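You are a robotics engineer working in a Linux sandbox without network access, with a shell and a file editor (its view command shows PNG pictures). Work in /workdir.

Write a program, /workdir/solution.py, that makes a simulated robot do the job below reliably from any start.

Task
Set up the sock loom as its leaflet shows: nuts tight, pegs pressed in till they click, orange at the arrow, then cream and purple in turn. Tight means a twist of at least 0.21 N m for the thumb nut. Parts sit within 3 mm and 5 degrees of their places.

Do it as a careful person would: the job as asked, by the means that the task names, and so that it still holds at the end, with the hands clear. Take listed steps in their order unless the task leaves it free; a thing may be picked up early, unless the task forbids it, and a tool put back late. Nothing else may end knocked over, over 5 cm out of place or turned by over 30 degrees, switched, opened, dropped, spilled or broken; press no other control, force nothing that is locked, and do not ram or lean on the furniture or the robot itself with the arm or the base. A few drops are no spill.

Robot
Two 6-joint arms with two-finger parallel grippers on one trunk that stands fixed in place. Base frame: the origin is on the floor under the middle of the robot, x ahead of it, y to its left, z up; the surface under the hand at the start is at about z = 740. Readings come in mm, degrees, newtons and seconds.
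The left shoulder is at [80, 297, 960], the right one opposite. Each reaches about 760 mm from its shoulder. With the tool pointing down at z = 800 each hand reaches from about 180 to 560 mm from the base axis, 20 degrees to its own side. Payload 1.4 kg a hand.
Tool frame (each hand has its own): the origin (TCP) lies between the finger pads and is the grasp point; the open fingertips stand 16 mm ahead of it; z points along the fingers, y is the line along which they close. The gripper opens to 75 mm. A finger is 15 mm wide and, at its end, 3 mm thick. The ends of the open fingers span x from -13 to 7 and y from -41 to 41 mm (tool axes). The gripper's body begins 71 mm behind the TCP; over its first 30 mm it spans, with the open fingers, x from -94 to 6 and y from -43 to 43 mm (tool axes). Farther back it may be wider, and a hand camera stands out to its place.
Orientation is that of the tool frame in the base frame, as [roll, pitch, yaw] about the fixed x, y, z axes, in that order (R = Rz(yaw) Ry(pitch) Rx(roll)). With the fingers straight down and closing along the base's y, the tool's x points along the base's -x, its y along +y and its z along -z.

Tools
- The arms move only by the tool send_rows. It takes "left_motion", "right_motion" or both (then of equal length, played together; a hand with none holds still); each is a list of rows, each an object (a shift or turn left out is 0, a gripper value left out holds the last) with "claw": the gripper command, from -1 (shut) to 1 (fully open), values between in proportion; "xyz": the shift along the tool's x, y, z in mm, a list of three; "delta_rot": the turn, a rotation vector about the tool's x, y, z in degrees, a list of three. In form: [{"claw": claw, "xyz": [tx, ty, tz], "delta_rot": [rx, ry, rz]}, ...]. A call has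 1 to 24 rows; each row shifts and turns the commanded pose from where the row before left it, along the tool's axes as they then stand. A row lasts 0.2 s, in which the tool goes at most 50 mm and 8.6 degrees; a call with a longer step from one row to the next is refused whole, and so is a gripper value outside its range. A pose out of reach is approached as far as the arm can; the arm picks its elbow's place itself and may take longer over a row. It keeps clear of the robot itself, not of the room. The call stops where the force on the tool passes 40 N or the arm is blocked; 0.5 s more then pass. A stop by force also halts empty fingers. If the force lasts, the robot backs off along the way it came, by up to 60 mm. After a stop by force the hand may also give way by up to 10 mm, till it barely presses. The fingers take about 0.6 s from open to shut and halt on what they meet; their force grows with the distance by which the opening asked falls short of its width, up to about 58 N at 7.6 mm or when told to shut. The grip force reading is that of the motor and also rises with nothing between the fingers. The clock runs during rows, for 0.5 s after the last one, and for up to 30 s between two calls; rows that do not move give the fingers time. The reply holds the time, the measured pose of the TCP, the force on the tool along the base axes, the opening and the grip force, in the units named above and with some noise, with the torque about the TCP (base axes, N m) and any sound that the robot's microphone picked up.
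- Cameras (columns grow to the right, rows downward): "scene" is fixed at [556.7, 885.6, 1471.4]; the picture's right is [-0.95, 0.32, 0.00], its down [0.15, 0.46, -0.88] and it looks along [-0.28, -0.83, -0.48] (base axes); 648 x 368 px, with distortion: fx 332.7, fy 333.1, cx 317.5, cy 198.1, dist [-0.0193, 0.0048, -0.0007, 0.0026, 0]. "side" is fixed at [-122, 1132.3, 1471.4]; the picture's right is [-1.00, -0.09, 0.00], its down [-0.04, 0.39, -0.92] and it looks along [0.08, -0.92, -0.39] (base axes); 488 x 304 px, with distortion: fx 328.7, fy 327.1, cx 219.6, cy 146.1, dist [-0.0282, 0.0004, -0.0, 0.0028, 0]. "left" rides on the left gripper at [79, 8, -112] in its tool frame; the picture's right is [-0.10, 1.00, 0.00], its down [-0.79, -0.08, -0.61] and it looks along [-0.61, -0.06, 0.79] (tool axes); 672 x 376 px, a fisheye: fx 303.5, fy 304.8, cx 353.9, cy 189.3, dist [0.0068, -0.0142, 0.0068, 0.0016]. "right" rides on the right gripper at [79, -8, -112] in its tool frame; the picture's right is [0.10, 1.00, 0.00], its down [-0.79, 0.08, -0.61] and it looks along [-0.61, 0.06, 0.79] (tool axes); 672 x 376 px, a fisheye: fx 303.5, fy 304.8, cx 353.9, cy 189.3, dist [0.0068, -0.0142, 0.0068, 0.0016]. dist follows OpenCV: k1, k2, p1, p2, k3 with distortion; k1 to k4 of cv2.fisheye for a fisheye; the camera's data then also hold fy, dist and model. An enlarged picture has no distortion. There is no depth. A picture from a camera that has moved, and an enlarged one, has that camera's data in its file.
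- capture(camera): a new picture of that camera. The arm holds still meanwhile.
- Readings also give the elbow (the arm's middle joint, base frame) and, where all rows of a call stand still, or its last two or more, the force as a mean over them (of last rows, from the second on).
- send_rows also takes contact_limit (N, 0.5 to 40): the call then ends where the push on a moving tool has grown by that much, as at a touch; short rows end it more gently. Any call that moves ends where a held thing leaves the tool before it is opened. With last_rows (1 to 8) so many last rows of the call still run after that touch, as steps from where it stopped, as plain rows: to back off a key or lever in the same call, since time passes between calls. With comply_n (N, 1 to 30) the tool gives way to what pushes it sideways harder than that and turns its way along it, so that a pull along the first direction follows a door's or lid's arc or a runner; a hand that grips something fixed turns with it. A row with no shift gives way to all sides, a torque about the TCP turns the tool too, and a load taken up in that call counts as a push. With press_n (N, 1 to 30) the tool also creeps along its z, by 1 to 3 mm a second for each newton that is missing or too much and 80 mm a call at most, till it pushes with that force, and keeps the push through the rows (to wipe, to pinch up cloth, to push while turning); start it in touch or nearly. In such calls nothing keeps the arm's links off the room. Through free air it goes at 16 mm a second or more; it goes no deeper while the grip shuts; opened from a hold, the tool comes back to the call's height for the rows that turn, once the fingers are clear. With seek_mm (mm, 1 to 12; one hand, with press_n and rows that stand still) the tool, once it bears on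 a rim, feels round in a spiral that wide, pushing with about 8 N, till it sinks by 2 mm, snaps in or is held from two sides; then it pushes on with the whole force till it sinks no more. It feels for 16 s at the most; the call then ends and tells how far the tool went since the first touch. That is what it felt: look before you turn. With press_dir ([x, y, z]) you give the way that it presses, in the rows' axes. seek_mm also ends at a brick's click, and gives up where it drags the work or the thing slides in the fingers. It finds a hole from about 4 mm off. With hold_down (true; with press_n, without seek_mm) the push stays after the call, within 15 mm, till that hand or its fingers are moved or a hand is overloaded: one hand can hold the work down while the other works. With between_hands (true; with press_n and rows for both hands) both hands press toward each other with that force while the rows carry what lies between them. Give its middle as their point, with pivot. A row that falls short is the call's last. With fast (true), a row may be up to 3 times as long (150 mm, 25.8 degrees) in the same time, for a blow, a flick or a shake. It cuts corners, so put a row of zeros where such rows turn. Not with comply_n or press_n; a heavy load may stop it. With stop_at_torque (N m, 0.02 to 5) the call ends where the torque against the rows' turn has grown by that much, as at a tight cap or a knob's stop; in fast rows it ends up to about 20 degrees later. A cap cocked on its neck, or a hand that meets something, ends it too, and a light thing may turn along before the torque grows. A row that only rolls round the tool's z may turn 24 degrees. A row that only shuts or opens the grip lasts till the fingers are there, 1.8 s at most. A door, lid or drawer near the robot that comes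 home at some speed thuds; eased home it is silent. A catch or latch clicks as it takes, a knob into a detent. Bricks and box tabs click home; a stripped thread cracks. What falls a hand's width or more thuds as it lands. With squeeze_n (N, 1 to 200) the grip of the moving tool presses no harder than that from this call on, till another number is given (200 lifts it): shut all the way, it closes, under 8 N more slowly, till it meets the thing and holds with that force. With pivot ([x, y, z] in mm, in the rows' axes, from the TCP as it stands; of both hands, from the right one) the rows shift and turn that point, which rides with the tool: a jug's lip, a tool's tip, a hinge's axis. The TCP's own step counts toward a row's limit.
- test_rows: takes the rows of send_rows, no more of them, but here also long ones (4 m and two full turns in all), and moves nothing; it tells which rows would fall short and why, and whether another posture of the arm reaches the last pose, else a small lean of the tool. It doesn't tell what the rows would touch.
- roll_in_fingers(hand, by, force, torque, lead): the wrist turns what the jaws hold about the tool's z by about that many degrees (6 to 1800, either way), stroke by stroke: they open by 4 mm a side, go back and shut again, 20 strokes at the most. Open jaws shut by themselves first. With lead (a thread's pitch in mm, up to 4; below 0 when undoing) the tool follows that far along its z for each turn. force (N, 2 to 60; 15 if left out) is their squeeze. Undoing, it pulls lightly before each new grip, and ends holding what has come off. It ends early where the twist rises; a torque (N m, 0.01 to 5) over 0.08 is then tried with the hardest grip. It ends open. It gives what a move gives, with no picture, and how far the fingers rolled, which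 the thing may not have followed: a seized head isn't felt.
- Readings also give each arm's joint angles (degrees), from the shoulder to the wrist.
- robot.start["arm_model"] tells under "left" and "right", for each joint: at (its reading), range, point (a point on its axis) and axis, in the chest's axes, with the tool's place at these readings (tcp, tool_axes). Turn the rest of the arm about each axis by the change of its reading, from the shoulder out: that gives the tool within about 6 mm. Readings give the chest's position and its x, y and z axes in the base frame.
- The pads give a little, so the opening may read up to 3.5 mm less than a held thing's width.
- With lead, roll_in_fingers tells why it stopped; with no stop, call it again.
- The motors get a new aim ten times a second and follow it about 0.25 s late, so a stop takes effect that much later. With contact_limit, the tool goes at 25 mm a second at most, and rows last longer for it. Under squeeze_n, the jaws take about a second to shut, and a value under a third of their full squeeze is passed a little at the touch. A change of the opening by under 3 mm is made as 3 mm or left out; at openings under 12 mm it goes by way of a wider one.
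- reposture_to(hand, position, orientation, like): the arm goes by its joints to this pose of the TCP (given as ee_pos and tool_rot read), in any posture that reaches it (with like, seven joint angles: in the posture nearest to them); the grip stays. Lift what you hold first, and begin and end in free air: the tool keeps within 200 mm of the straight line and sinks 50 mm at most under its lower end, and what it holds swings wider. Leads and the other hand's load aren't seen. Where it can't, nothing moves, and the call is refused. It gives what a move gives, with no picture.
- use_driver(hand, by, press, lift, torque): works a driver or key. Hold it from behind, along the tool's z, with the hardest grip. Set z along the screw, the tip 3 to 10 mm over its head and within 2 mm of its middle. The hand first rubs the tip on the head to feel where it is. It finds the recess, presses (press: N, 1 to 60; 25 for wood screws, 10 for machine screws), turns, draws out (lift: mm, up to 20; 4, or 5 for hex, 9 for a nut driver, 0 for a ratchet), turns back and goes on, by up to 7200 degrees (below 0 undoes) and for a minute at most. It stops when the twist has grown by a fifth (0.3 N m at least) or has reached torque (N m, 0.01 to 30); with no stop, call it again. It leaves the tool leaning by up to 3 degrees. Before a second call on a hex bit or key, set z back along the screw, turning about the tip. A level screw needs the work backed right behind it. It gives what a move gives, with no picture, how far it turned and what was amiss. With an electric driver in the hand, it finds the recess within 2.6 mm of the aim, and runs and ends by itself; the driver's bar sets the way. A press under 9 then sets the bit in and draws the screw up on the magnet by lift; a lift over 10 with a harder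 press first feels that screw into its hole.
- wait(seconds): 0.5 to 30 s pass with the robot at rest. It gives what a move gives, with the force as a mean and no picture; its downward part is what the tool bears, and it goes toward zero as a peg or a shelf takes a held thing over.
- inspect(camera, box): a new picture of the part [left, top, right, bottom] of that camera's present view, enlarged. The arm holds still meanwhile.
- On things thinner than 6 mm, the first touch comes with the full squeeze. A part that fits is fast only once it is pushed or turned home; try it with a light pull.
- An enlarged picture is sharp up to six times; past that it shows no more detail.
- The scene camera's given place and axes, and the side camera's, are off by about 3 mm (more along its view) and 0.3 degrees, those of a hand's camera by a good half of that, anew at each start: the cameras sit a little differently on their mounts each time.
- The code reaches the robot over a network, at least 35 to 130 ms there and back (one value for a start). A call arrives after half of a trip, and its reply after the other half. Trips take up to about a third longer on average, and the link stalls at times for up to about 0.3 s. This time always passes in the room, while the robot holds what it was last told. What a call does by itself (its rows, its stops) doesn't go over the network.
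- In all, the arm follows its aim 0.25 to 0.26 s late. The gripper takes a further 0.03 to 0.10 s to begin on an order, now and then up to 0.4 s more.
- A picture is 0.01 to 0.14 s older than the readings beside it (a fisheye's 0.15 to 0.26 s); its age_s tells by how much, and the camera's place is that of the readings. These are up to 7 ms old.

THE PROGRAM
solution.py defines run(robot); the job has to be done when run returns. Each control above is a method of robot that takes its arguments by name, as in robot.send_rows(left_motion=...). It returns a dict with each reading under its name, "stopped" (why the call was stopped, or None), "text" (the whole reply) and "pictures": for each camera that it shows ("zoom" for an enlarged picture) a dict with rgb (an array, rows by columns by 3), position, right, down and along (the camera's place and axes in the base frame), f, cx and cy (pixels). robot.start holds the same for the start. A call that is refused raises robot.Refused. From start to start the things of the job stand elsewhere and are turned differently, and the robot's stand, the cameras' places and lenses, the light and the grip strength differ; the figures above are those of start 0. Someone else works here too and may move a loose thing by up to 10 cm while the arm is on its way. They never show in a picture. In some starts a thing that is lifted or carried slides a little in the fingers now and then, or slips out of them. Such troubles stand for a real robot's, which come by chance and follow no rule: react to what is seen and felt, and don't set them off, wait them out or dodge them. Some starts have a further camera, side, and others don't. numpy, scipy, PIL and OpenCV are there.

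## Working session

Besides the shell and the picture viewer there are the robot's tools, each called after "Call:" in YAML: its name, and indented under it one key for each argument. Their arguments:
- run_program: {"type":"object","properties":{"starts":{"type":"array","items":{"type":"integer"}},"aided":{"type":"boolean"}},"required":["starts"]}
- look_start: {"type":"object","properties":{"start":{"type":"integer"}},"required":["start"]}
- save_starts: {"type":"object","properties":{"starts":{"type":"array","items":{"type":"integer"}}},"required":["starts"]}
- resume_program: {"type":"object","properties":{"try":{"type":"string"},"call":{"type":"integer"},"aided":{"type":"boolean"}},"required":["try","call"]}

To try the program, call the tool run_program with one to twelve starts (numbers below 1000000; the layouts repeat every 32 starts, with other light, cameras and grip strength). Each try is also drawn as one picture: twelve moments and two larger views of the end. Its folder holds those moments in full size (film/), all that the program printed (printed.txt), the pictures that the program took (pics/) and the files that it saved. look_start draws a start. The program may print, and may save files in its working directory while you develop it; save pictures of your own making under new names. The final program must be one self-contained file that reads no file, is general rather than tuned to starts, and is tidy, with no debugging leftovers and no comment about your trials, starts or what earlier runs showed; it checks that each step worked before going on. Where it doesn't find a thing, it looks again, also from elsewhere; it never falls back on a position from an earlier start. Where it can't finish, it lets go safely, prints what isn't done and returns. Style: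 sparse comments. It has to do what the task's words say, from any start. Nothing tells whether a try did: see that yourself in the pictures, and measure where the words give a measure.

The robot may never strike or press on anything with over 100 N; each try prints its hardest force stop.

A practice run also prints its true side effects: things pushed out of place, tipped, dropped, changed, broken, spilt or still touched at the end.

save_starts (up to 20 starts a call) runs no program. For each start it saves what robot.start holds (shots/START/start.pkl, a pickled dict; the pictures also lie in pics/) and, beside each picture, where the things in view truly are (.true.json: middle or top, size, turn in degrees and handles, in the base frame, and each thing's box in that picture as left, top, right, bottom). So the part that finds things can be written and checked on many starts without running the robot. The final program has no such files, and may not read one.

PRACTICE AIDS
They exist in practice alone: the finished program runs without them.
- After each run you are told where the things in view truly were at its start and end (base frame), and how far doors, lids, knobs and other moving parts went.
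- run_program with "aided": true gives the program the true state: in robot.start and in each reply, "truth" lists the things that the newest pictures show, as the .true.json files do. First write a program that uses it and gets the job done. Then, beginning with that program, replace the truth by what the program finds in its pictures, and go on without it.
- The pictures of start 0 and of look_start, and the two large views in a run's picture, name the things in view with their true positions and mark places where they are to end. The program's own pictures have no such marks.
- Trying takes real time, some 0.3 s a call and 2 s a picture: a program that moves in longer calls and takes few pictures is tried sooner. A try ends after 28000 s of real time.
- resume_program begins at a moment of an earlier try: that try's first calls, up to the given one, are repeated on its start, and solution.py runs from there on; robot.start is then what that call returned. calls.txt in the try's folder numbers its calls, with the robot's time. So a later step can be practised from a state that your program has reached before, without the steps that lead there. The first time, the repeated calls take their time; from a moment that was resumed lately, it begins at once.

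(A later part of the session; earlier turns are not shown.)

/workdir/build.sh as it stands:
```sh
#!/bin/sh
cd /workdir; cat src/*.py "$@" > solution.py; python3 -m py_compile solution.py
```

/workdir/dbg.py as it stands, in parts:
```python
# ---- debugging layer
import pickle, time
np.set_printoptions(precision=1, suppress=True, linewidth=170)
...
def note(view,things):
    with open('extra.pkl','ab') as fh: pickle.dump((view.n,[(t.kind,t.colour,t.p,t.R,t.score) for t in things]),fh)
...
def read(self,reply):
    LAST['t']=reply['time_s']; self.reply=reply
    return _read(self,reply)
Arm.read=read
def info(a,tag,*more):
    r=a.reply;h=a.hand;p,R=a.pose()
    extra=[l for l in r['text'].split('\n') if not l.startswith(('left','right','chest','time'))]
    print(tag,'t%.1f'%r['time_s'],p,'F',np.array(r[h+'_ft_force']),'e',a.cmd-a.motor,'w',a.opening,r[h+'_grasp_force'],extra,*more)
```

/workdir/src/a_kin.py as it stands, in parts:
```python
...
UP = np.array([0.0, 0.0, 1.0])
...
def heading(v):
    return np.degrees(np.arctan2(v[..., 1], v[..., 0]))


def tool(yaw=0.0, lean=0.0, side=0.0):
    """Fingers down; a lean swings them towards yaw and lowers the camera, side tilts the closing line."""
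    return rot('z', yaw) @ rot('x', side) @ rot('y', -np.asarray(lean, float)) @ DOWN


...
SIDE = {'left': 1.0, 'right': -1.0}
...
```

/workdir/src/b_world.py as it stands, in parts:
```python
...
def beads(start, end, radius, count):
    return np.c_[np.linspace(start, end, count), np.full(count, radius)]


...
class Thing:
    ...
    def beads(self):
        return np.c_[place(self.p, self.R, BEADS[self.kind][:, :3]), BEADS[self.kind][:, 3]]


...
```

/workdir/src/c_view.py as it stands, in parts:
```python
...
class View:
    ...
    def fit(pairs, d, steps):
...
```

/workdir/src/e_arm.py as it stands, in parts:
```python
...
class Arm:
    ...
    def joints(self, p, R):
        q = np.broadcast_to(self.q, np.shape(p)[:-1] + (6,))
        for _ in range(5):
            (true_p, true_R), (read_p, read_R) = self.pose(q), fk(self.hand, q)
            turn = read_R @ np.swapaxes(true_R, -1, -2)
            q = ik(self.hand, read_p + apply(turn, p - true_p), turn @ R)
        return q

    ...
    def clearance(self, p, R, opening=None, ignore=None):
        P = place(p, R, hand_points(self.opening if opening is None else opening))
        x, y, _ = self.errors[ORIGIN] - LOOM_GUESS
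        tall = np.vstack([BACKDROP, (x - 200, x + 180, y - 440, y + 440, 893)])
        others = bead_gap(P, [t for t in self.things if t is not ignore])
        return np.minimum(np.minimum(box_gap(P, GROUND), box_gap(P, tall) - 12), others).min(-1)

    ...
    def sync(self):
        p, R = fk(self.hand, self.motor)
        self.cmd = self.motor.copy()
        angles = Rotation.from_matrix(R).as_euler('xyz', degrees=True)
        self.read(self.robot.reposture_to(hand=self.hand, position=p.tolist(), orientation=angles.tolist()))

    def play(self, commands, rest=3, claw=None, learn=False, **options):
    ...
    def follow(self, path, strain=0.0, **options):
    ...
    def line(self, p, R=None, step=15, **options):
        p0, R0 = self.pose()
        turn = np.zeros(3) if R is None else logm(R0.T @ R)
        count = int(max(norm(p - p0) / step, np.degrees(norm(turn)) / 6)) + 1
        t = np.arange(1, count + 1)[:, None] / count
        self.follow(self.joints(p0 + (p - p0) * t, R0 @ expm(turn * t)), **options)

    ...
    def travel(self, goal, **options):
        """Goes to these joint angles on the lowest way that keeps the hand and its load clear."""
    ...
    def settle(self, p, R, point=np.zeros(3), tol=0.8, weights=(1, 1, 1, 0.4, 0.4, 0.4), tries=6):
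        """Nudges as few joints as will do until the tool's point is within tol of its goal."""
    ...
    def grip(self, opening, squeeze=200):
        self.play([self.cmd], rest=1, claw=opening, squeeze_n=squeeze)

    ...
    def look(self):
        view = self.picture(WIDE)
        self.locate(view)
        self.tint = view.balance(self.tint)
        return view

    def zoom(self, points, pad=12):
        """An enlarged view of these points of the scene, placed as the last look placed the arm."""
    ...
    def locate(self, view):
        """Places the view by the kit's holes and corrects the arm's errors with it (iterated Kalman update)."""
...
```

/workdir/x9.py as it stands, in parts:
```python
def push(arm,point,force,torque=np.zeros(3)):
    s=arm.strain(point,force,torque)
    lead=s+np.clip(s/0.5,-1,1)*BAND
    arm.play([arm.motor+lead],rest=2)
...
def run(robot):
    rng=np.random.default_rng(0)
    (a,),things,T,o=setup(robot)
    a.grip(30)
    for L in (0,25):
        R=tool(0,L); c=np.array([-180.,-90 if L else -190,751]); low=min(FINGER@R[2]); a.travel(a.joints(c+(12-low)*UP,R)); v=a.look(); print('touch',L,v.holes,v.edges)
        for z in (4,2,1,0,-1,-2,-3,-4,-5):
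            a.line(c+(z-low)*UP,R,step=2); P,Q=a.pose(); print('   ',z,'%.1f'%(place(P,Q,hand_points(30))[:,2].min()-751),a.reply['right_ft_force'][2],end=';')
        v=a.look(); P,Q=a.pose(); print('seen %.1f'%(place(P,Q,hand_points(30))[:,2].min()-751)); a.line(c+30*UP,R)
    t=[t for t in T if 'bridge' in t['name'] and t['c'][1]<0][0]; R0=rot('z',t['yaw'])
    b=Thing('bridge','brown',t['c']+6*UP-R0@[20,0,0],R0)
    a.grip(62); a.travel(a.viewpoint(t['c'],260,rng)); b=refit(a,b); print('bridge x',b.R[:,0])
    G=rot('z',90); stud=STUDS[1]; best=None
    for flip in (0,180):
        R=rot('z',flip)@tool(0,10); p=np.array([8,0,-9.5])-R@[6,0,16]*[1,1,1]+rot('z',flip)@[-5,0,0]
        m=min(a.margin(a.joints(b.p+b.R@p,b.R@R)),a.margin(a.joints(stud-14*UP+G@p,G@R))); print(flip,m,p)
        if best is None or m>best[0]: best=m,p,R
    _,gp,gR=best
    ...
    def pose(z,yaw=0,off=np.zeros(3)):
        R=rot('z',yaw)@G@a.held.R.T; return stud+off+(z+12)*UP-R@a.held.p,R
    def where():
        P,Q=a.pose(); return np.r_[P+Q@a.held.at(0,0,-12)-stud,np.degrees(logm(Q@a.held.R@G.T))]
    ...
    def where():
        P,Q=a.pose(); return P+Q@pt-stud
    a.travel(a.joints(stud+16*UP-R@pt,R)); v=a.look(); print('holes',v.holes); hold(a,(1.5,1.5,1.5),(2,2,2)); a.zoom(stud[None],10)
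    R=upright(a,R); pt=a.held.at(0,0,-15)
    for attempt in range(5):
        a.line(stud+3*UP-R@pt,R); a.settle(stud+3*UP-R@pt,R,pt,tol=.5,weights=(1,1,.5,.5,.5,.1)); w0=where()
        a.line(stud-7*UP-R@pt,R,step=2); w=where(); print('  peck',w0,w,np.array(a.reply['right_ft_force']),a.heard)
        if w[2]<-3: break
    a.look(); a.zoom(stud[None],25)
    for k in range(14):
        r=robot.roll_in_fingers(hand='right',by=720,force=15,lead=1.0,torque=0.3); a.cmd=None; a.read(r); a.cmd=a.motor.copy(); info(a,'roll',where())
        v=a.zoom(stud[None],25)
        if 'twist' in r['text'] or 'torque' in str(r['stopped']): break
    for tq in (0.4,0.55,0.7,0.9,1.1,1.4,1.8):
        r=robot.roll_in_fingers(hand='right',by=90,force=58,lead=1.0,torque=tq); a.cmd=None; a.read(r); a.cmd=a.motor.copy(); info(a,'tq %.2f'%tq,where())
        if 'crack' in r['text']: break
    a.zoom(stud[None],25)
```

Call:
run_program:
  starts: [0]
  aided: true

```text
start 0: the program crashed; ended at 206 s after 87 calls; force stops 1, the hardest at 57 N; side effects: loom board is still touched; picture: runs/020_start0/film.png
truly, at the start (base frame, mm): loom bridge middle [257.0, 87.0, 757.0], turned 77.0 degrees; loom bridge middle [305.0, -237.0, 757.0], turned -90.0 degrees; thumb nut middle [315.0, -50.0, 758.0], turned -90.0 degrees; thumb nut middle [299.0, -102.0, 758.0], turned 110.0 degrees; loom peg middle [375.0, 328.0, 754.0], turned 88.0 degrees; loom peg middle [421.0, -482.0, 758.0], turned 11.0 degrees; loom peg middle [309.0, 139.0, 758.0], turned -177.0 degrees; loom peg middle [290.0, -312.0, 758.0], turned 176.0 degrees; loom peg middle [340.0, 268.0, 758.0], turned 76.0 degrees; loom peg middle [310.0, -447.0, 758.0], turned -99.0 degrees; loom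 peg middle [352.0, 151.0, 758.0], turned 109.0 degrees; loom peg middle [338.0, -336.0, 758.0], turned -95.0 degrees; loom peg middle [431.0, 185.0, 779.0], turned -90.0 degrees; loom peg middle [431.0, -365.0, 779.0], turned -90.0 degrees; loom peg middle [459.0, 291.0, 758.0], turned 96.0 degrees; loom peg middle [460.0, -458.0, 758.0], turned 142.0 degrees
truly, at the end (base frame, mm): loom bridge middle [264.0, 78.0, 757.0], turned 79.0 degrees; loom bridge middle [367.0, -204.0, 757.0], turned -87.0 degrees; thumb nut middle [326.0, -58.0, 758.0], turned -88.0 degrees; thumb nut middle [312.0, -110.0, 758.0], turned 111.0 degrees; loom peg middle [374.0, 322.0, 754.0], turned 138.0 degrees; loom peg middle [428.0, -489.0, 759.0], turned -168.0 degrees; loom peg middle [312.0, 130.0, 759.0], turned -176.0 degrees; loom peg middle [296.0, -320.0, 759.0], turned 178.0 degrees; loom peg middle [343.0, 265.0, 759.0], turned 78.0 degrees; loom peg middle [328.0, -451.0, 759.0], turned 72.0 degrees; loom peg middle [366.0, 123.0, 759.0], turned -69.0 degrees; loom peg middle [354.0, -340.0, 759.0], turned 83.0 degrees; loom peg middle [435.0, 181.0, 779.0], turned -88.0 degrees; loom peg middle [451.0, -369.0, 779.0], turned -86.0 degrees; loom peg middle [460.0, 289.0, 759.0], turned 98.0 degrees; loom peg middle [487.0, -467.0, 759.0], turned -42.0 degrees
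origin [440. -90.   0.]
touch 0 6 4
    4 3.5 3.0;    2 1.4 2.1;    1 1.3 1.4;    0 -0.0 5.3;    -1 -0.1 6.8;    -2 -0.3 7.7;    -3 -0.4 8.6;    -4 -0.5 9.2;    -5 -0.5 10.3;seen -0.0
touch 25 0 4
    4 6.1 -1.7;    2 10.2 -2.5;    1 10.5 -1.0;    0 7.8 -0.8;    -1 8.5 0.4;    -2 11.0 1.2;    -3 8.9 -1.1;    -4 8.0 -0.8;    -5 6.9 -1.2;seen 7.0
refit [ 0.5 -0.9  0.1] 0.00 0.94 0 view 8
bridge x [-0. -1.  0.]
0 10.617685145960408 [6.1 0.  7.3]
180 21.651628767249335 [ 9.9 -0.   7.3]
refit [0.6 1.8 0.2] 0.00 1.00 0 view 9
low t138.2 [-107.8 -192.3  777.7] F [ 5.1 -0.8 -1.4] e [ 14.1 -12.7  18.5 -22.7   1.3  16.1] w 62.2 0.1 [] [-133.3 -136.   770.6]
miss [-8.  32.4 -8.2 -0.7 -8.4 -1. ]
grip t155.0 [-126.6 -167.9  778.1] F [ 4.3 -0.5 -1.4] e [ 16.5 -10.3  16.7 -24.3   3.1  18.2] w 0.8 0.0 []
   held [-37.5   5.6  23. ] moved [ 0.6  0.1 -0. ] [-0.  -0.3 -0. ] 0.00 0.66 view 10
holes 4
   held [-36.1   5.5  22.8] moved [ 1.4 -0.1 -0.2] [0.5 0.6 1.4] 0.00 0.67 view 12
  peck [ 10.1 -30.8  -7.3  -0.7   7.8   0.6] [ 25.  -57.7 -27.7  -3.2  12.7   1.2] [ 7.   0.1 -1.8]
  down [ 38.7 -83.4 -37.   -5.7   9.2  -2.1] [ 8.2 -7.5 -3.6]
  seated [ 52.  -83.  -37.   -5.9   5.9  -2.5] [ 8.4 -7.1 -1.7] 
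Traceback (most recent call last):
  File "solution.py", line 1013, in run
    push(a,pt,0*UP); a.grip(58); a.held=None; P,Q=a.pose(); a.line(P+45*UP,Q); b=Thing('bridge','brown',stud-14*UP,G); refit(a,b); things.append(b)
                                                            ~~~~~~^^^^^^^^^^^
  File "solution.py", line 737, in line
    self.follow(self.joints(p0 + (p - p0) * t, R0 @ expm(turn * t)), **options)
    ~~~~~~~~~~~^^^^^^^^^^^^^^^^^^^^^^^^^^^^^^^^^^^^^^^^^^^^^^^^^^^^^^^^^^^^^^^^
  File "solution.py", line 730, in follow
    self.play(commands, learn=not np.any(strain), **options)
    ~~~~~~~~~^^^^^^^^^^^^^^^^^^^^^^^^^^^^^^^^^^^^^^^^^^^^^^^
  File "solution.py", line 717, in play
    raise Trouble(reply['stopped'])
<run_path>.Trouble: stopped in row 4 (right hand): the force on the tool passed its limit at 57 N (the readings are from after the stop); the commanded pose is now the measured one
```

```bash
cd /workdir && python3 - <<'EOF'
s=open('dbg.py').read()
s=s.replace("""    LAST['t']=reply['time_s']; self.reply=reply
""","""    LAST['t']=reply['time_s']; self.reply=reply
    odd=[l for l in reply['text'].split('\\n') if l and not l.startswith(('left','right','chest','time'))]
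    if odd and reply['time_s']>0 and VERBOSE: print('      ! t%.0f'%reply['time_s'],*odd)
""").replace("""    extra=[l for l in r['text'].split('\\n') if not l.startswith(('left','right','chest','time'))]
""","").replace(",extra,*more)",",*more)")
open('dbg.py','w').write(s)
s=open('x9.py').read()
s=s.replace("""    for L in (0,25):
        R=tool(0,L); c=np.array([-180.,-90 if L else -190,751]);""","""    R=tool(0,25); c=np.array([-180.,-90,790]); q=a.joints(c,R); print('q',q,a.clearance(c,R)); a.travel(q); info(a,'short'); a.sync(); a.line(c+[60,0,60],R)
    for L in (25,):
        R=tool(0,L); c=np.array([-85.,-90,751]);""")
open('x9.py','w').write(s)
EOF
./build.sh dbg.py xl.py x9.py
```

```text
(no output)
```

Call:
run_program:
  starts: [0]
  aided: true

```text
start 0: the program ran to its end; ended at 472 s after 120 calls; force stops 0; side effects: sl frame is still touched; picture: runs/021_start0/film.png
truly, at the start (base frame, mm): loom bridge middle [257.0, 87.0, 757.0], turned 77.0 degrees; loom bridge middle [305.0, -237.0, 757.0], turned -90.0 degrees; thumb nut middle [315.0, -50.0, 758.0], turned -90.0 degrees; thumb nut middle [299.0, -102.0, 758.0], turned 110.0 degrees; loom peg middle [375.0, 328.0, 754.0], turned 88.0 degrees; loom peg middle [421.0, -482.0, 758.0], turned 11.0 degrees; loom peg middle [309.0, 139.0, 758.0], turned -177.0 degrees; loom peg middle [290.0, -312.0, 758.0], turned 176.0 degrees; loom peg middle [340.0, 268.0, 758.0], turned 76.0 degrees; loom peg middle [310.0, -447.0, 758.0], turned -99.0 degrees; loom peg middle [352.0, 151.0, 758.0], turned 109.0 degrees; loom peg middle [338.0, -336.0, 758.0], turned -95.0 degrees; loom peg middle [431.0, 185.0, 779.0], turned -90.0 degrees; loom peg middle [431.0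, -365.0, 779.0], turned -90.0 degrees; loom peg middle [459.0, 291.0, 758.0], turned 96.0 degrees; loom peg middle [460.0, -458.0, 758.0], turned 142.0 degrees
truly, at the end (base frame, mm): loom bridge middle [257.0, 87.0, 757.0], turned 77.0 degrees; loom bridge middle [440.0, -243.0, 765.0], turned -91.0 degrees; thumb nut middle [315.0, -50.0, 758.0], turned -90.0 degrees; thumb nut middle [440.0, -263.0, 784.0], turned 3.0 degrees; loom peg middle [375.0, 328.0, 754.0], turned 92.0 degrees; loom peg middle [421.0, -482.0, 758.0], turned 11.0 degrees; loom peg middle [309.0, 139.0, 758.0], turned -177.0 degrees; loom peg middle [290.0, -312.0, 758.0], turned 176.0 degrees; loom peg middle [341.0, 268.0, 758.0], turned 76.0 degrees; loom peg middle [310.0, -447.0, 758.0], turned -99.0 degrees; loom peg middle [353.0, 151.0, 758.0], turned 109.0 degrees; loom peg middle [338.0, -336.0, 758.0], turned -95.0 degrees; loom peg middle [431.0, 185.0, 779.0], turned -90.0 degrees; loom peg middle [431.0, -365.0, 779.0], turned -90.0 degrees; loom peg middle [459.0, 291.0, 758.0], turned 96.0 degrees; loom peg middle [460.0, -458.0, 758.0], turned 142.0 degrees
  1.6 -17.9]
      ! t179 fingers rolled: 0.0 strokes: 0 stopped: the jaws are shut, and hold nothing
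roll t178.9 [   5.7 -169.8  787.9] F [ 4.  -0.8 -0.9] e [0. 0. 0. 0. 0. 0.] w 36.4 15.7 [  4.3   1.6 -17.8]
      ! t181 fingers rolled: 0.0 strokes: 0 stopped: the jaws are shut, and hold nothing
roll t181.2 [   5.6 -170.2  787.9] F [ 3.1 -0.9 -0.9] e [0. 0. 0. 0. 0. 0.] w 36.4 17.5 [  4.2   1.1 -17.8]
      ! t184 fingers rolled: 0.0 strokes: 0 stopped: the jaws are shut, and hold nothing
roll t183.5 [   5.6 -170.3  788. ] F [ 3.8  0.4 -0.8] e [0. 0. 0. 0. 0. 0.] w 36.4 16.1 [  4.3   1.1 -17.7]
      ! t186 fingers rolled: 0.0 strokes: 0 stopped: the jaws are shut, and hold nothing
roll t185.8 [   5.6 -170.3  788.1] F [ 2.9 -0.1 -1.3] e [0. 0. 0. 0. 0. 0.] w 36.4 17.1 [  4.3   1.1 -17.6]
      ! t188 fingers rolled: 0.0 strokes: 0 stopped: the jaws are shut, and hold nothing
roll t188.0 [   5.7 -170.3  788.2] F [ 3.4 -0.5 -1.5] e [0. 0. 0. 0. 0. 0.] w 36.4 17.1 [  4.4   1.1 -17.5]
      ! t190 fingers rolled: 0.0 strokes: 0 stopped: the jaws are shut, and hold nothing
roll t190.3 [   5.9 -169.4  788.2] F [ 5.1 -1.6 -1.1] e [0. 0. 0. 0. 0. 0.] w 36.4 16.4 [  4.6   1.9 -17.5]
      ! t224 fingers rolled: 3.0 strokes: 3 stopped: the arm has no room for the strokes
tq 0.40 t224.5 [  -2.  -162.   779.1] F [-3.5  0.4 -2.6] e [0. 0. 0. 0. 0. 0.] w 45.9 55.7 [ -2.3   8.2 -26.5]
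      ! t254 fingers rolled: 3.0 strokes: 3 stopped: the arm has no room for the strokes
tq 0.55 t253.6 [  -1.6 -161.1  777.6] F [-1.4 -0.8  0.3] e [0. 0. 0. 0. 0. 0.] w 45.9 48.4 [ -1.5   8.3 -27.9]
      ! t283 fingers rolled: 3.0 strokes: 3 stopped: the arm has no room for the strokes
tq 0.70 t282.7 [  -3.1 -162.6  778.3] F [-2.1  0.3  0.1] e [0. 0. 0. 0. 0. 0.] w 46.2 48.3 [ -2.6   6.5 -27.2]
      ! t312 fingers rolled: 3.0 strokes: 3 stopped: the arm has no room for the strokes
tq 0.90 t312.4 [  -2.6 -162.9  778.4] F [-0.1 -0.9  0.2] e [0. 0. 0. 0. 0. 0.] w 46.2 50.5 [ -2.    5.6 -27. ]
      ! t342 fingers rolled: 3.0 strokes: 3 stopped: the arm has no room for the strokes
tq 1.10 t342.2 [  -2.2 -163.7  779.1] F [1.2 0.1 0.9] e [0. 0. 0. 0. 0. 0.] w 46.2 54.4 [ -1.4   4.5 -26.1]
      ! t405 fingers rolled: 3.0 strokes: 3
tq 1.40 t405.3 [   5.6 -162.8  778.1] F [-2.9  0.2  3.5] e [0. 0. 0. 0. 0. 0.] w 75.0 0.1 [  5.9   5.1 -27. ]
      ! t472 fingers rolled: 3.0 strokes: 3
tq 1.80 t471.5 [   4.4 -160.9  776.2] F [-2.7  0.6  2.4] e [0. 0. 0. 0. 0. 0.] w 74.8 0.6 [  3.6   7.  -28.9]
```

```bash
cd /workdir && head -48 runs/021_start0/printed.txt | cut -c1-330
```

```text
origin [440. -90.   0.]
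q [ 37.8  -3.5 156.6   2.5 103.   37.4] -62.22165106233217
short t15.8 [-153.6  -95.1  800.9] F [3.1 2.1 1.7] e [ 5.8 -2.1  5.1 -3.2 -1.  -4. ] w 30.2 0.0
touch 25 0 0
    4 3.9 4.8;    2 3.7 9.4;    1 3.5 10.1;    0 3.5 12.4;    -1 3.3 14.4;    -2 2.8 15.0;    -3 2.6 17.5;    -4 2.8 18.2;    -5 2.7 18.3;seen 2.7
refit [ 0.1 -0.2 -1.1] 0.91 1.00 1 view 6
bridge x [ 0.  1. -0.]
0 31.715625008662244 [6.1 0.  7.3]
180 16.877165292313904 [ 9.9 -0.   7.3]
refit [-0.1  1.5 -0.6] 0.80 1.00 1 view 7
low t61.8 [-137.  -159.   768.2] F [-0.4 -1.6  5.4] e [ 0.3  1.1  0.6 -1.  -0.9  0.9] w 62.2 0.0 [-135.2 -159.6  768.6]
miss [ 1.3  0.1  0.6 -0.3 -0.1 -0.4]
grip t71.0 [-136.3 -159.7  768.1] F [-1.9  1.1  7.2] e [-0.4  1.2  0.5 -2.5 -0.8 -1.3] w 42.3 28.3
   held [7.5 0.2 4.4] moved [ 0.3  1.2 -1.2] [-0.3  0.3 -0.6] 0.99 0.68 view 8
holes 3
   held [7.5 0.1 4.3] moved [ 0.1 -0.  -0.1] [-0.2  0.   0. ] 0.96 0.67 view 10
  peck [ 0.   0.7  1.9 -0.5 -0.3  0.1] [ 0.9  0.8 -5.4 -0.1 -0.2  0.2] [-0.4  0.5  2.4]
  down [  0.9   0.8 -17.5  -0.   -0.2   0.2] [0.7 1.4 1.7]
  seated [  0.1   0.7 -26.6   0.1   0.1   0.2] [-0.1  1.2  5. ] 
refit [ 0.1  0.9 -1.7] 0.76 1.00 1 view 12
refit [-0.8  0.  -0.3] 0.92 1.00 1 view 13
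low t102.8 [-143.5  -13.   770.5] F [-0.3  1.   2.2] e [-0.3  1.   0.6 -0.9 -0.9 -0.9] w 48.4 0.1 [-141.8  -11.9  771.7]
miss [ 0.5  0.2 -0.4 -0.4 -0.3  0.2]
grip t110.4 [-144.1  -13.6  772.3] F [3.6 1.7 1. ] e [-0.2 -1.4  0.3  0.5 -0.6  0.8] w 26.9 16.5
   held [-2.3  0.2  6. ] moved [ 0.1 -1.4 -0.6] [ 0.1 -0.3  0. ] 0.91 0.57 view 14
holes 9
   held [-2.1  0.2  5.7] moved [ 0.1 -0.  -0.3] [-0.1 -0.1 -0.1] 0.93 0.57 view 16
  peck [0.4 0.  1.9] [ 1.8  0.6 -5.9] [ 0.4 -0.4  1.6] 
      ! t160 fingers rolled: 92.0 strokes: 4 stopped: the grip shut on nothing
roll t160.5 [   6.  -169.6  787.7] F [ 6.  -0.6 -1.2] e [0. 0. 0. 0. 0. 0.] w 36.7 13.1 [  4.5   1.8 -18. ]
      ! t163 fingers rolled: 0.0 strokes: 0 stopped: the jaws are shut, and hold nothing
roll t162.8 [   5.8 -170.   787.5] F [ 3.2 -0.6 -1. ] e [0. 0. 0. 0. 0. 0.] w 36.7 16.8 [  4.3   1.4 -18.2]
      ! t165 fingers rolled: 0.0 strokes: 0 stopped: the jaws are shut, and hold nothing
roll t165.1 [   5.8 -170.   787.6] F [ 2.9 -0.6 -1.2] e [0. 0. 0. 0. 0. 0.] w 36.7 16.3 [  4.3   1.4 -18.1]
      ! t167 fingers rolled: 0.0 strokes: 0 stopped: the jaws are shut, and hold nothing
roll t167.4 [   6.  -169.5  787.7] F [ 4.5 -0.2 -1.7] e [0. 0. 0. 0. 0. 0.] w 36.7 16.5 [  4.6   1.8 -18. ]
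      ! t170 fingers rolled: 0.0 strokes: 0 stopped: the jaws are shut, and hold nothing
roll t169.7 [   5.8 -169.8  787.8] F [ 4.3 -1.  -1.1] e [0. 0. 0. 0. 0. 0.] w 36.7 16.3 [  4.4   1.5 -17.9]
      ! t172 fingers rolled: 0.0 strokes: 0 stopped: the jaws are shut, and hold nothing
roll t171.9 [   5.7 -169.8  787.8] F [ 4.2 -0.2 -1.1] e [0. 0. 0. 0. 0. 0.] w 36.7 16.3 [  4.3   1.5 -17.9]
      ! t174 fingers rolled: 0.0 strokes: 0 stopped: the jaws are shut, and hold nothing
roll t174.3 [   5.7 -169.8  787.8] F [ 4.2  0.1 -1.1] e [0. 0. 0. 0. 0. 0.] w 36.7 16.6 [  4.3   1.5 -17.9]
      ! t177 fingers rolled: 0.0 strokes: 0 stopped: the jaws are shut, and hold nothing
roll t176.6 [   5.7 -169.8  787.8] F [ 4.8 -1.2 -1.2] e [0. 0. 0. 0. 0. 0.] w 36.7 15.7 [  4.3   1.6 -17.9]
      ! t179 fingers rolled: 0.0 strokes: 0 stopped: the jaws are shut, and hold nothing
roll t178.9 [   5.7 -169.8  787.9] F [ 4.  -0.8 -0.9] e [0. 0. 0. 0. 0. 0.] w 36.4 15.7 [  4.3   1.6 -17.8]
      ! t181 fingers rolled: 0.0 strokes: 0 stopped: the jaws are shut, and hold nothing
roll t181.2 [   5.6 -170.2  787.9] F [ 3.1 -0.9 -0.9] e [0. 0. 0. 0. 0. 0.] w 36.4 17.5 [  4.2   1.1 -17.8]
```

```bash
cd /workdir
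python3 - <<'EOF'
s=open('dbg.py').read()
s=s.replace("""not l.startswith(('left','right','chest','time'))]""","""not re.match(r'(left|right)_(ee_pos|tool_rot|ft_force|torque|width|grasp_force|joint angles|elbow): [^a-z]*$|chest|time_s',l)]""").replace("import pickle, time","import pickle, time, re")
open('dbg.py','w').write(s)
s=open('x9.py').read()
a=s.index("    a.grip(30)\n"); b=s.index("    t=[t for t in T if 'bridge'")
s=s[:a]+s[b:]
a=s.index("    a.look(); a.zoom(stud[None],25)\n    for k")
s=s[:a]+'''    for z in (-9,-11,-13):
        a.line(stud+z*UP-R@pt,R,step=2); print('  down',where(),np.array(a.reply['right_ft_force']),a.heard)
    push(a,pt,0*UP); a.grip(42); P,Q=a.pose(); n=Thing('nut','brass',stud+(15+where()[2])*UP,np.eye(3)); a.held=None
    def height():
        v=a.look(); P,Q=a.pose(); z=a.zoom(n.beads()[:,:3],14); f=fit(z,n,(.2,.2,4),(1,1,1),(4,2.5,1.5,.8,.5,.4)); note(z,[f])
        print('  nut',f.p-stud,'%.2f'%f.score,'view',z.n,v.holes,v.edges); n.p[2]=f.p[2]
    pad=np.array([-2,0,5.]); height()
    def path(y0,y1,dz=0,n_=None):
        yaw=np.linspace(y0,y1,n_ or int(abs(y1-y0)/8)+2); R=tool(yaw); return a.joints(n.p+np.linspace(0,dz,len(yaw))[:,None]*UP-R@pad,R)
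    now=0
    for k in range(12):
        a.follow(path(now,70)); height(); a.settle(n.p-tool(70)@pad,tool(70),tol=1); a.grip(0,20); w=a.opening; tight=False
        for y in range(70,-80,-30):
            a.follow(path(y,y-30,-.2)); now=y-30; e=(a.cmd-a.motor)[5]; print('   %.1f %.2f'%(e,a.reply['right_torque'][2]),end=';')
            if abs(e)>2.2: tight=True; break
        info(a,'stroke',w)
        if tight: break
        a.grip(42)
    a.grip(42); a.follow(path(now,60)); height(); a.grip(0)
    for y in range(60,0,-2):
        a.play([a.cmd-[0,0,0,0,0,1.0*SIDE['right']]],rest=2); print('  q5 %.1f e %.1f T %.2f'%(a.motor[5],(a.cmd-a.motor)[5],a.reply['right_torque'][2]),end=';')
        if 'crack' in a.heard or abs((a.cmd-a.motor)[5])>14: break
    print(); a.grip(42); a.sync(); height(); P,Q=a.pose(); a.line(P+60*UP,Q)
    R=tool(0,25); c=np.array([-170.,-90,820]); a.follow([a.joints(c,R)]); info(a,'short')
'''
open('x9.py','w').write(s)
EOF
./build.sh dbg.py xl.py x9.py
```

```text
(no output)
```

Call:
run_program:
  starts: [0]
  aided: true

```text
start 0: the program ran to its end; ended at 447 s after 274 calls; force stops 0; side effects: none; picture: runs/022_start0/film.png
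truly, at the start (base frame, mm): loom bridge middle [257.0, 87.0, 757.0], turned 77.0 degrees; loom bridge middle [305.0, -237.0, 757.0], turned -90.0 degrees; thumb nut middle [315.0, -50.0, 758.0], turned -90.0 degrees; thumb nut middle [299.0, -102.0, 758.0], turned 110.0 degrees; loom peg middle [375.0, 328.0, 754.0], turned 88.0 degrees; loom peg middle [421.0, -482.0, 758.0], turned 11.0 degrees; loom peg middle [309.0, 139.0, 758.0], turned -177.0 degrees; loom peg middle [290.0, -312.0, 758.0], turned 176.0 degrees; loom peg middle [340.0, 268.0, 758.0], turned 76.0 degrees; loom peg middle [310.0, -447.0, 758.0], turned -99.0 degrees; loom peg middle [352.0, 151.0, 758.0], turned 109.0 degrees; loom peg middle [338.0, -336.0, 758.0], turned -95.0 degrees; loom peg middle [431.0, 185.0, 779.0], turned -90.0 degrees; loom peg middle [431.0, -365.0, 779.0], turned -90.0 degrees; loom peg middle [459.0, 291.0, 758.0], turned 96.0 degrees; loom peg middle [460.0, -458.0, 758.0], turned 142.0 degrees
truly, at the end (base frame, mm): loom bridge middle [256.0, 87.0, 757.0], turned 77.0 degrees; loom bridge middle [439.0, -242.0, 765.0], turned -90.0 degrees; thumb nut middle [315.0, -50.0, 758.0], turned -90.0 degrees; thumb nut middle [439.0, -262.0, 779.0], turned 87.0 degrees; loom peg middle [375.0, 329.0, 753.0], turned 93.0 degrees; loom peg middle [421.0, -481.0, 758.0], turned 11.0 degrees; loom peg middle [309.0, 139.0, 758.0], turned -177.0 degrees; loom peg middle [290.0, -312.0, 758.0], turned 176.0 degrees; loom peg middle [340.0, 269.0, 758.0], turned 76.0 degrees; loom peg middle [310.0, -446.0, 758.0], turned -99.0 degrees; loom peg middle [352.0, 151.0, 758.0], turned 109.0 degrees; loom peg middle [338.0, -336.0, 758.0], turned -95.0 degrees;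 loom peg middle [431.0, 185.0, 779.0], turned -90.0 degrees; loom peg middle [431.0, -365.0, 779.0], turned -90.0 degrees; loom peg middle [459.0, 291.0, 758.0], turned 96.0 degrees; loom peg middle [460.0, -457.0, 758.0], turned 142.0 degrees
6] right_mean force: [4.97, -4.08, 0.01] right joints allow a turn about the tool's z of: [150.0, -90.0]
  q5 -31.5 e 2.4 T 0.09;      ! t429 left_mean force: [0.05, -0.41, 0.04] right_mean force: [5.24, -4.16, -0.11] right joints allow a turn about the tool's z of: [150.0, -90.0]
  q5 -30.3 e 2.2 T 0.13;      ! t430 left_mean force: [0.04, -0.04, 0.17] right_mean force: [5.25, -4.32, -0.11] right joints allow a turn about the tool's z of: [150.0, -90.0]
  q5 -29.3 e 2.2 T 0.11;      ! t431 left_mean force: [-0.08, -0.27, 0.0] right_mean force: [5.4, -3.84, 0.1] right joints allow a turn about the tool's z of: [150.0, -90.0]
  q5 -28.5 e 2.4 T 0.09;      ! t432 left_mean force: [0.02, 0.04, -0.01] right_mean force: [4.77, -5.02, 0.43] right joints allow a turn about the tool's z of: [150.0, -90.0]
  q5 -27.5 e 2.4 T 0.11;      ! t434 left_mean force: [0.56, -0.03, -0.27] right_mean force: [6.23, -4.6, -1.09] right joints allow a turn about the tool's z of: [150.0, -90.0]
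  q5 -26.6 e 2.5 T 0.10;      ! t435 left_mean force: [-0.2, 0.24, 0.01] right_mean force: [6.77, -4.94, -1.39] right joints allow a turn about the tool's z of: [150.0, -90.0]
  q5 -25.6 e 2.5 T 0.12;      ! t436 left_mean force: [-0.15, -0.28, -0.07] right_mean force: [6.78, -5.38, -0.76] right joints allow a turn about the tool's z of: [140.0, -90.0]
  q5 -24.6 e 2.5 T 0.13;      ! t438 left_mean force: [0.45, 0.17, 0.04] right_mean force: [5.43, -5.23, -0.73] right joints allow a turn about the tool's z of: [140.0, -100.0]
  q5 -23.8 e 2.7 T 0.12;      ! t439 left_mean force: [0.08, -0.17, 0.03] right_mean force: [4.81, -5.48, -0.63] right joints allow a turn about the tool's z of: [140.0, -100.0]
  q5 -22.9 e 2.8 T 0.13;      ! t440 left_mean force: [0.11, 0.17, -0.17] right_mean force: [5.19, -6.11, -1.21] right joints allow a turn about the tool's z of: [140.0, -100.0]
  q5 -22.0 e 2.9 T 0.12;
      ! t441 left_mean force: [0.11, -0.28, 0.14] right_mean force: [4.43, -3.42, -1.68] right joints allow a turn about the tool's z of: [140.0, -100.0]
  nut [-0.1  0.2  2.3] 0.82 view 45 7 65
      ! t444 left_mean force: [0.14, -0.07, -0.13] right_mean force: [-0.49, -0.27, -2.75] right joints allow a turn about the tool's z of: [140.0, -100.0]
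      ! t447 left_mean force: [-0.18, 0.1, 0.4] right_mean force: [3.37, 0.95, -0.31] right joints allow a turn about the tool's z of: [80.0, -110.0]
short t447.0 [-170.9  -88.3  821.5] F [ 3.4  0.8 -0.8] e [ 0.4 -0.8  0.7 -0.9  0.9  1. ] w 41.7 0.1
```

```bash
cd /workdir && sed -e 's/ *! t[0-9]* left_mean force.*\]$//' runs/022_start0/printed.txt | tr -d '\n' | sed -e 's/  nut/\n  nut/g; s/stroke/\n    stroke/g; s/  down/\n down/g; s/  peck/\n peck/g' | cut -c1-900 | tail -45
```

```text
origin [440. -90.   0.]refit [ 0.5 -0.2 -1.7] 0.90 1.00 1 view 4bridge x [0. 1. 0.]0 26.681484220205192 [6.1 0.  7.3]180 18.404471307284368 [ 9.9 -0.   7.3]      ! t22 right joints allow a turn about the tool's z of: [210.0, -40.0]refit [-0.2 -0.4  2.8] 0.67 1.00 1 view 5low t31.2 [-135.1 -160.9  771.4] F [-0.1  1.7  2.6] e [-0.5  0.9  0.9 -0.8 -1.1 -0.9] w 61.9 0.1 [-134.7 -161.1  771.8]miss [ 0.4 -0.2  0.3  0.1 -0.2 -0.2]grip t33.0 [-135.5 -160.9  770.4] F [0.2 0.6 4.5] e [-0.4  0.9  0.6 -0.4 -0.9 -0.7] w 42.3 26.9   held [5.7 0.2 5.8] moved [-1.6  1.   1.1] [ 0.8 -1.3  0.4] 0.99 0.65 view 6holes 3   held [5.7 0.2 5.9] moved [0. 0. 0.] [-0.2 -0.1  0. ] 0.97 0.66 view 8
 peck [ 0.3 -0.2  2.9 -0.4 -0.1 -0.2] [ 0.1  0.2 -0.6 -0.2 -0.1 -0.1] [0.5 0.2 7.1]
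 peck [ 0.6 -0.3  2.4  0.4  0.5 -0.4] [ 0.8  1.1 -5.4  0.5 -0.2 -0.2] [0.3 0.1 1.9]
 down [  0.4   1.5 -18.4   0.5  -0.3  -0.2] [0.5 1.  2. ]  seated [ -0.5   0.9 -26.4   0.3  -0.2  -0.1] [-0.3 -0.2  5.1] refit [-0.7  0.9 -1.6] 0.77 1.00 1 view 10refit [ 1.2  0.6 -0.2] 0.94 1.00 1 view 11low t76.4 [-141.5  -11.3  771.2] F [ 0.7 -0.3  1.9] e [ 0.3  1.4  0.5 -0.6 -0.6  1.2] w 48.4 0.1 [-139.9  -11.5  771.8]miss [-0.3 -0.  -0.3 -1.8 -0.6 -1. ]grip t85.1 [-139.8  -11.6  772.4] F [1.1 3.3 0.1] e [-0.3 -1.4  0.4 -0.6 -0.6 -0.5] w 26.6 16.3   held [0.2 0.4 5.9] moved [ 0.2  0.5 -0.7] [-0.2 -0.3 -0. ] 0.91 0.56 view 12holes 9   held [0.3 0.4 5.7] moved [ 0.1  0.  -0.2] [ 0.  -0.2 -0.2] 0.94 0.56 view 14
 peck [0.6 0.2 1.1] [ 1.2  0.9 -5.5] [ 0.5 -0.9  1.7] 
 down [ 1.1  1.1 -8.2] [ 0.9 -0.9  4.5] 
 down [ 1.7 -0.1 -8.7] [3.2 2.3 6.1] 
 down [ 1.7  0.1 -8.8] [2.4 1.2 6.5] 
  nut [-0.   0.2  7.1] 0.90 view 17 6 63
  nut [-0.2  0.1  8.1] 0.88 view 19 0 39   1.2 0.12;   1.2 0.11;   1.3 0.09;   1.2 0.09;   1.3 0.13;
    stroke t129.2 [   0.4 -171.8  797.2] F [5.3 0.3 0.1] e [-0.4 -1.6  0.8 -0.3  0.4  1.3] w 27.2 16.9 27.2
  nut [-0.   0.   7.5] 0.87 view 21 0 39   1.2 0.12;   1.3 0.10;   1.2 0.10;   1.3 0.11;   1.6 0.09;
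    stroke t151.9 [  -0.1 -171.5  796.6] F [ 5.2 -0.3 -0.5] e [-0.2 -1.8  0.8 -0.5  0.4  1.6] w 27.2 16.9 27.2      ! t158 right joints allow a turn about the tool's z of: [180.0, -60.0]
  nut [-0.1  0.1  7.3] 0.90 view 23 0 35   1.6 0.09;   1.4 0.09;   1.2 0.09;   1.5 0.08;   1.5 0.12;
    stroke t173.2 [   0.4 -170.8  797. ] F [ 5.7 -0.3 -0.2] e [-0.3 -1.7  0.8 -0.3  0.4  1.5] w 27.2 16.5 27.2
  nut [-0.1  0.1  7.1] 0.86 view 25 0 37   1.4 0.09;   1.4 0.10;   1.3 0.13;   1.6 0.08;   1.4 0.09;
    stroke t195.9 [   0.3 -171.7  796.7] F [4.7 0.2 0.7] e [-0.2 -2.   1.1 -0.9 -0.9  1.4] w 27.2 16.5 27.2
  nut [ 0.2 -0.   6.2] 0.86 view 27 3 29   1.2 0.09;   1.1 0.11;   1.2 0.13;   1.3 0.15;   1.3 0.06;
    stroke t220.2 [  -0.1 -172.3  795.6] F [ 4.2 -1.  -0.7] e [-0.1 -1.5  0.2 -0.  -0.9  1.3] w 26.9 17.2 27.2
  nut [0.2 0.  5.8] 0.89 view 29 3 27   1.4 0.07;   1.2 0.11;   1.4 0.07;   1.4 0.10;   1.3 0.08;
    stroke t243.3 [   0.4 -172.6  795.8] F [ 6.   0.6 -0.4] e [-0.1 -1.5  0.6 -0.4 -0.9  1.3] w 26.9 15.8 26.9
  nut [0.1 0.1 5.3] 0.91 view 31 0 36   1.2 0.11;   1.1 0.09;   1.3 0.09;   1.4 0.06;   1.2 0.10;
    stroke t272.3 [   0.1 -171.2  794.5] F [ 5.4 -0.9 -2.8] e [-0.2 -1.6  0.5 -0.3 -0.9  1.2] w 26.9 17.0 26.9
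  nut [-0.   0.   4.8] 0.88 view 33 0 39   1.1 0.08;   1.0 0.09;   1.2 0.07;   1.4 0.09;   1.1 0.11;
    stroke t297.0 [  -0.3 -171.4  793.6] F [ 5.7 -0.1 -1.6] e [-0.2 -1.7  0.5 -0.3 -0.8  1.1] w 26.6 16.5 26.9
  nut [-0.1  0.   4.7] 0.89 view 35 0 37   1.2 0.12;   1.1 0.05;   1.1 0.11;   0.9 0.10;   1.3 0.07;
    stroke t321.1 [   0.4 -171.2  794.6] F [5.2 0.4 0.8] e [-0.2 -1.5  0.5 -0.4 -0.7  1.3] w 26.9 16.2 26.9
  nut [-0.   0.1  4.6] 0.88 view 37 0 38   1.1 0.07;   1.0 0.06;   1.3 0.13;   1.3 0.09;   1.3 0.11;
    stroke t345.0 [  -1.  -170.8  792.9] F [ 5.7 -0.1 -4.2] e [-0.3 -1.9  0.6 -0.5 -0.7  1.3] w 26.9 16.8 26.9
  nut [-0.   0.1  3.8] 0.91 view 39 0 39   1.1 0.12;   1.1 0.09;   1.1 0.10;   1.2 0.10;   1.6 0.11;
    stroke t368.0 [   0.1 -172.4  793.9] F [ 4.9  0.7 -1.9] e [-0.1 -1.5  0.7 -0.6 -0.9  1.6] w 26.9 16.8 26.9
  nut [-0.   0.   3.2] 0.90 view 41 0 40   1.3 0.09;   1.0 0.06;   1.2 0.08;   1.3 0.09;   1.1 0.12;
    stroke t393.4 [   0.5 -172.   794.4] F [ 4.9  0.2 -0.4] e [-0.1 -1.3  1.  -1.   0.4  1.1] w 26.9 15.4 26.9
  nut [-0.1  0.1  2.8] 0.88 view 43 0 39  q5 -48.4 e 0.3 T 0.00;  q5 -48.3 e 1.1 T 0.08;  q5 -47.7 e 1.6 T 0.08;  q5 -46.4 e 1.3 T 0.09;  q5 -45.9 e 1.8 T 0.15;  q5 -44.8 e 1.7 T 0.12;  q5 -43.8 e 1.7 T 0.09;  q5 -42.9 e 1.8 T 0.12;  q5 -42.0 e 1.9 T 0.10;  q5 -41.1 e 2.0 T 0.04;  q5 -40.1 e 2.0 T 0.12;  q5 -39.2 e 2.1 T 0.10;  q5 -38.2 e 2.1 T 0.11;  q5 -37.2 e 2.1 T 0.07;  q5 -36.3 e 2.2 T 0.06;  q5 -35.2 e 2.1 T 0.09;  q5 -34.3 e 2.2 T 0.08;  q5 -33.3 e 2.2 T 0.10;  q5 -32.5 e 2.3 T 0.10;  q5 -31.5 e 2.4 T 0.09;  q5 -30.3 e 2.2 T 0.13;  q5 -29.3 e 2.2 T 0.11;  q5 -28.5 e 2.4 T 0.09;  q5 -27.5 e 2.4 T 0.11;  q5 -26.6 e 2.5 T 0.10;  q5 -25.6 e 2.5 T 0.12;  q5 -24.6 e 2.5 T 0.13;  q5 -23.8 e 2.7 T 0.12;  q5 -22.9 e 2.8 T 0.13;  q5 -22.0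 e 2.9 T 0.12;
  nut [-0.1  0.2  2.3] 0.82 view 45 7 65short t447.0 [-170.9  -88.3  821.5] F [ 3.4  0.8 -0.8] e [ 0.4 -0.8  0.7 -0.9  0.9  1. ] w 41.7 0.1
```

```bash
cd /workdir
python3 - <<'EOF'
s=open('dbg.py').read()
s=s.replace("""|chest|time_s'""","""|chest|time_s|(left|right)_mean force|(left|right) joints allow'""")
open('dbg.py','w').write(s)
s=open('x9.py').read()
a=s.index("    now=0\n")
s=s[:a]+'''    now=0
    for k in range(24):
        a.follow(path(now,80))
        if k%3==0: height()
        else: n.p[2]-=.45
        a.settle(n.p-tool(80)@pad,tool(80),tol=1); a.grip(0,20); tight=False
        for y in range(80,-100,-20):
            a.follow(path(y,y-20,-.2)); now=y-20; e=(a.cmd-a.motor)[5]
            if k>10: print('   %.1f %.2f'%(e,a.reply['right_torque'][2]),end=';')
            if abs(e)>2.2: tight=True; break
        print('stroke',k,now)
        if tight: break
        a.grip(42)
    a.grip(42); a.follow(path(now,60)); height(); a.grip(0)
    for y in range(60,-90,-3):
        a.follow(path(y,y-3)); print('  y%d %.1f e %.1f T %.2f'%(y-3,heading(a.pose()[1][:,1])-90,(a.cmd-a.motor)[5],a.reply['right_torque'][2]),end=';')
        if 'crack' in a.heard or abs((a.cmd-a.motor)[5])>16: break
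    print(); a.grip(42); a.sync(); height(); P,Q=a.pose(); a.line(P+60*UP,Q)
    R=tool(0,25); c=np.array([-185.,-90,800]); a.follow([a.joints(c,R)]); info(a,'short'); print(a.reply['text'])
'''
open('x9.py','w').write(s)
EOF
./build.sh dbg.py xl.py x9.py
```

```text
(no output)
```

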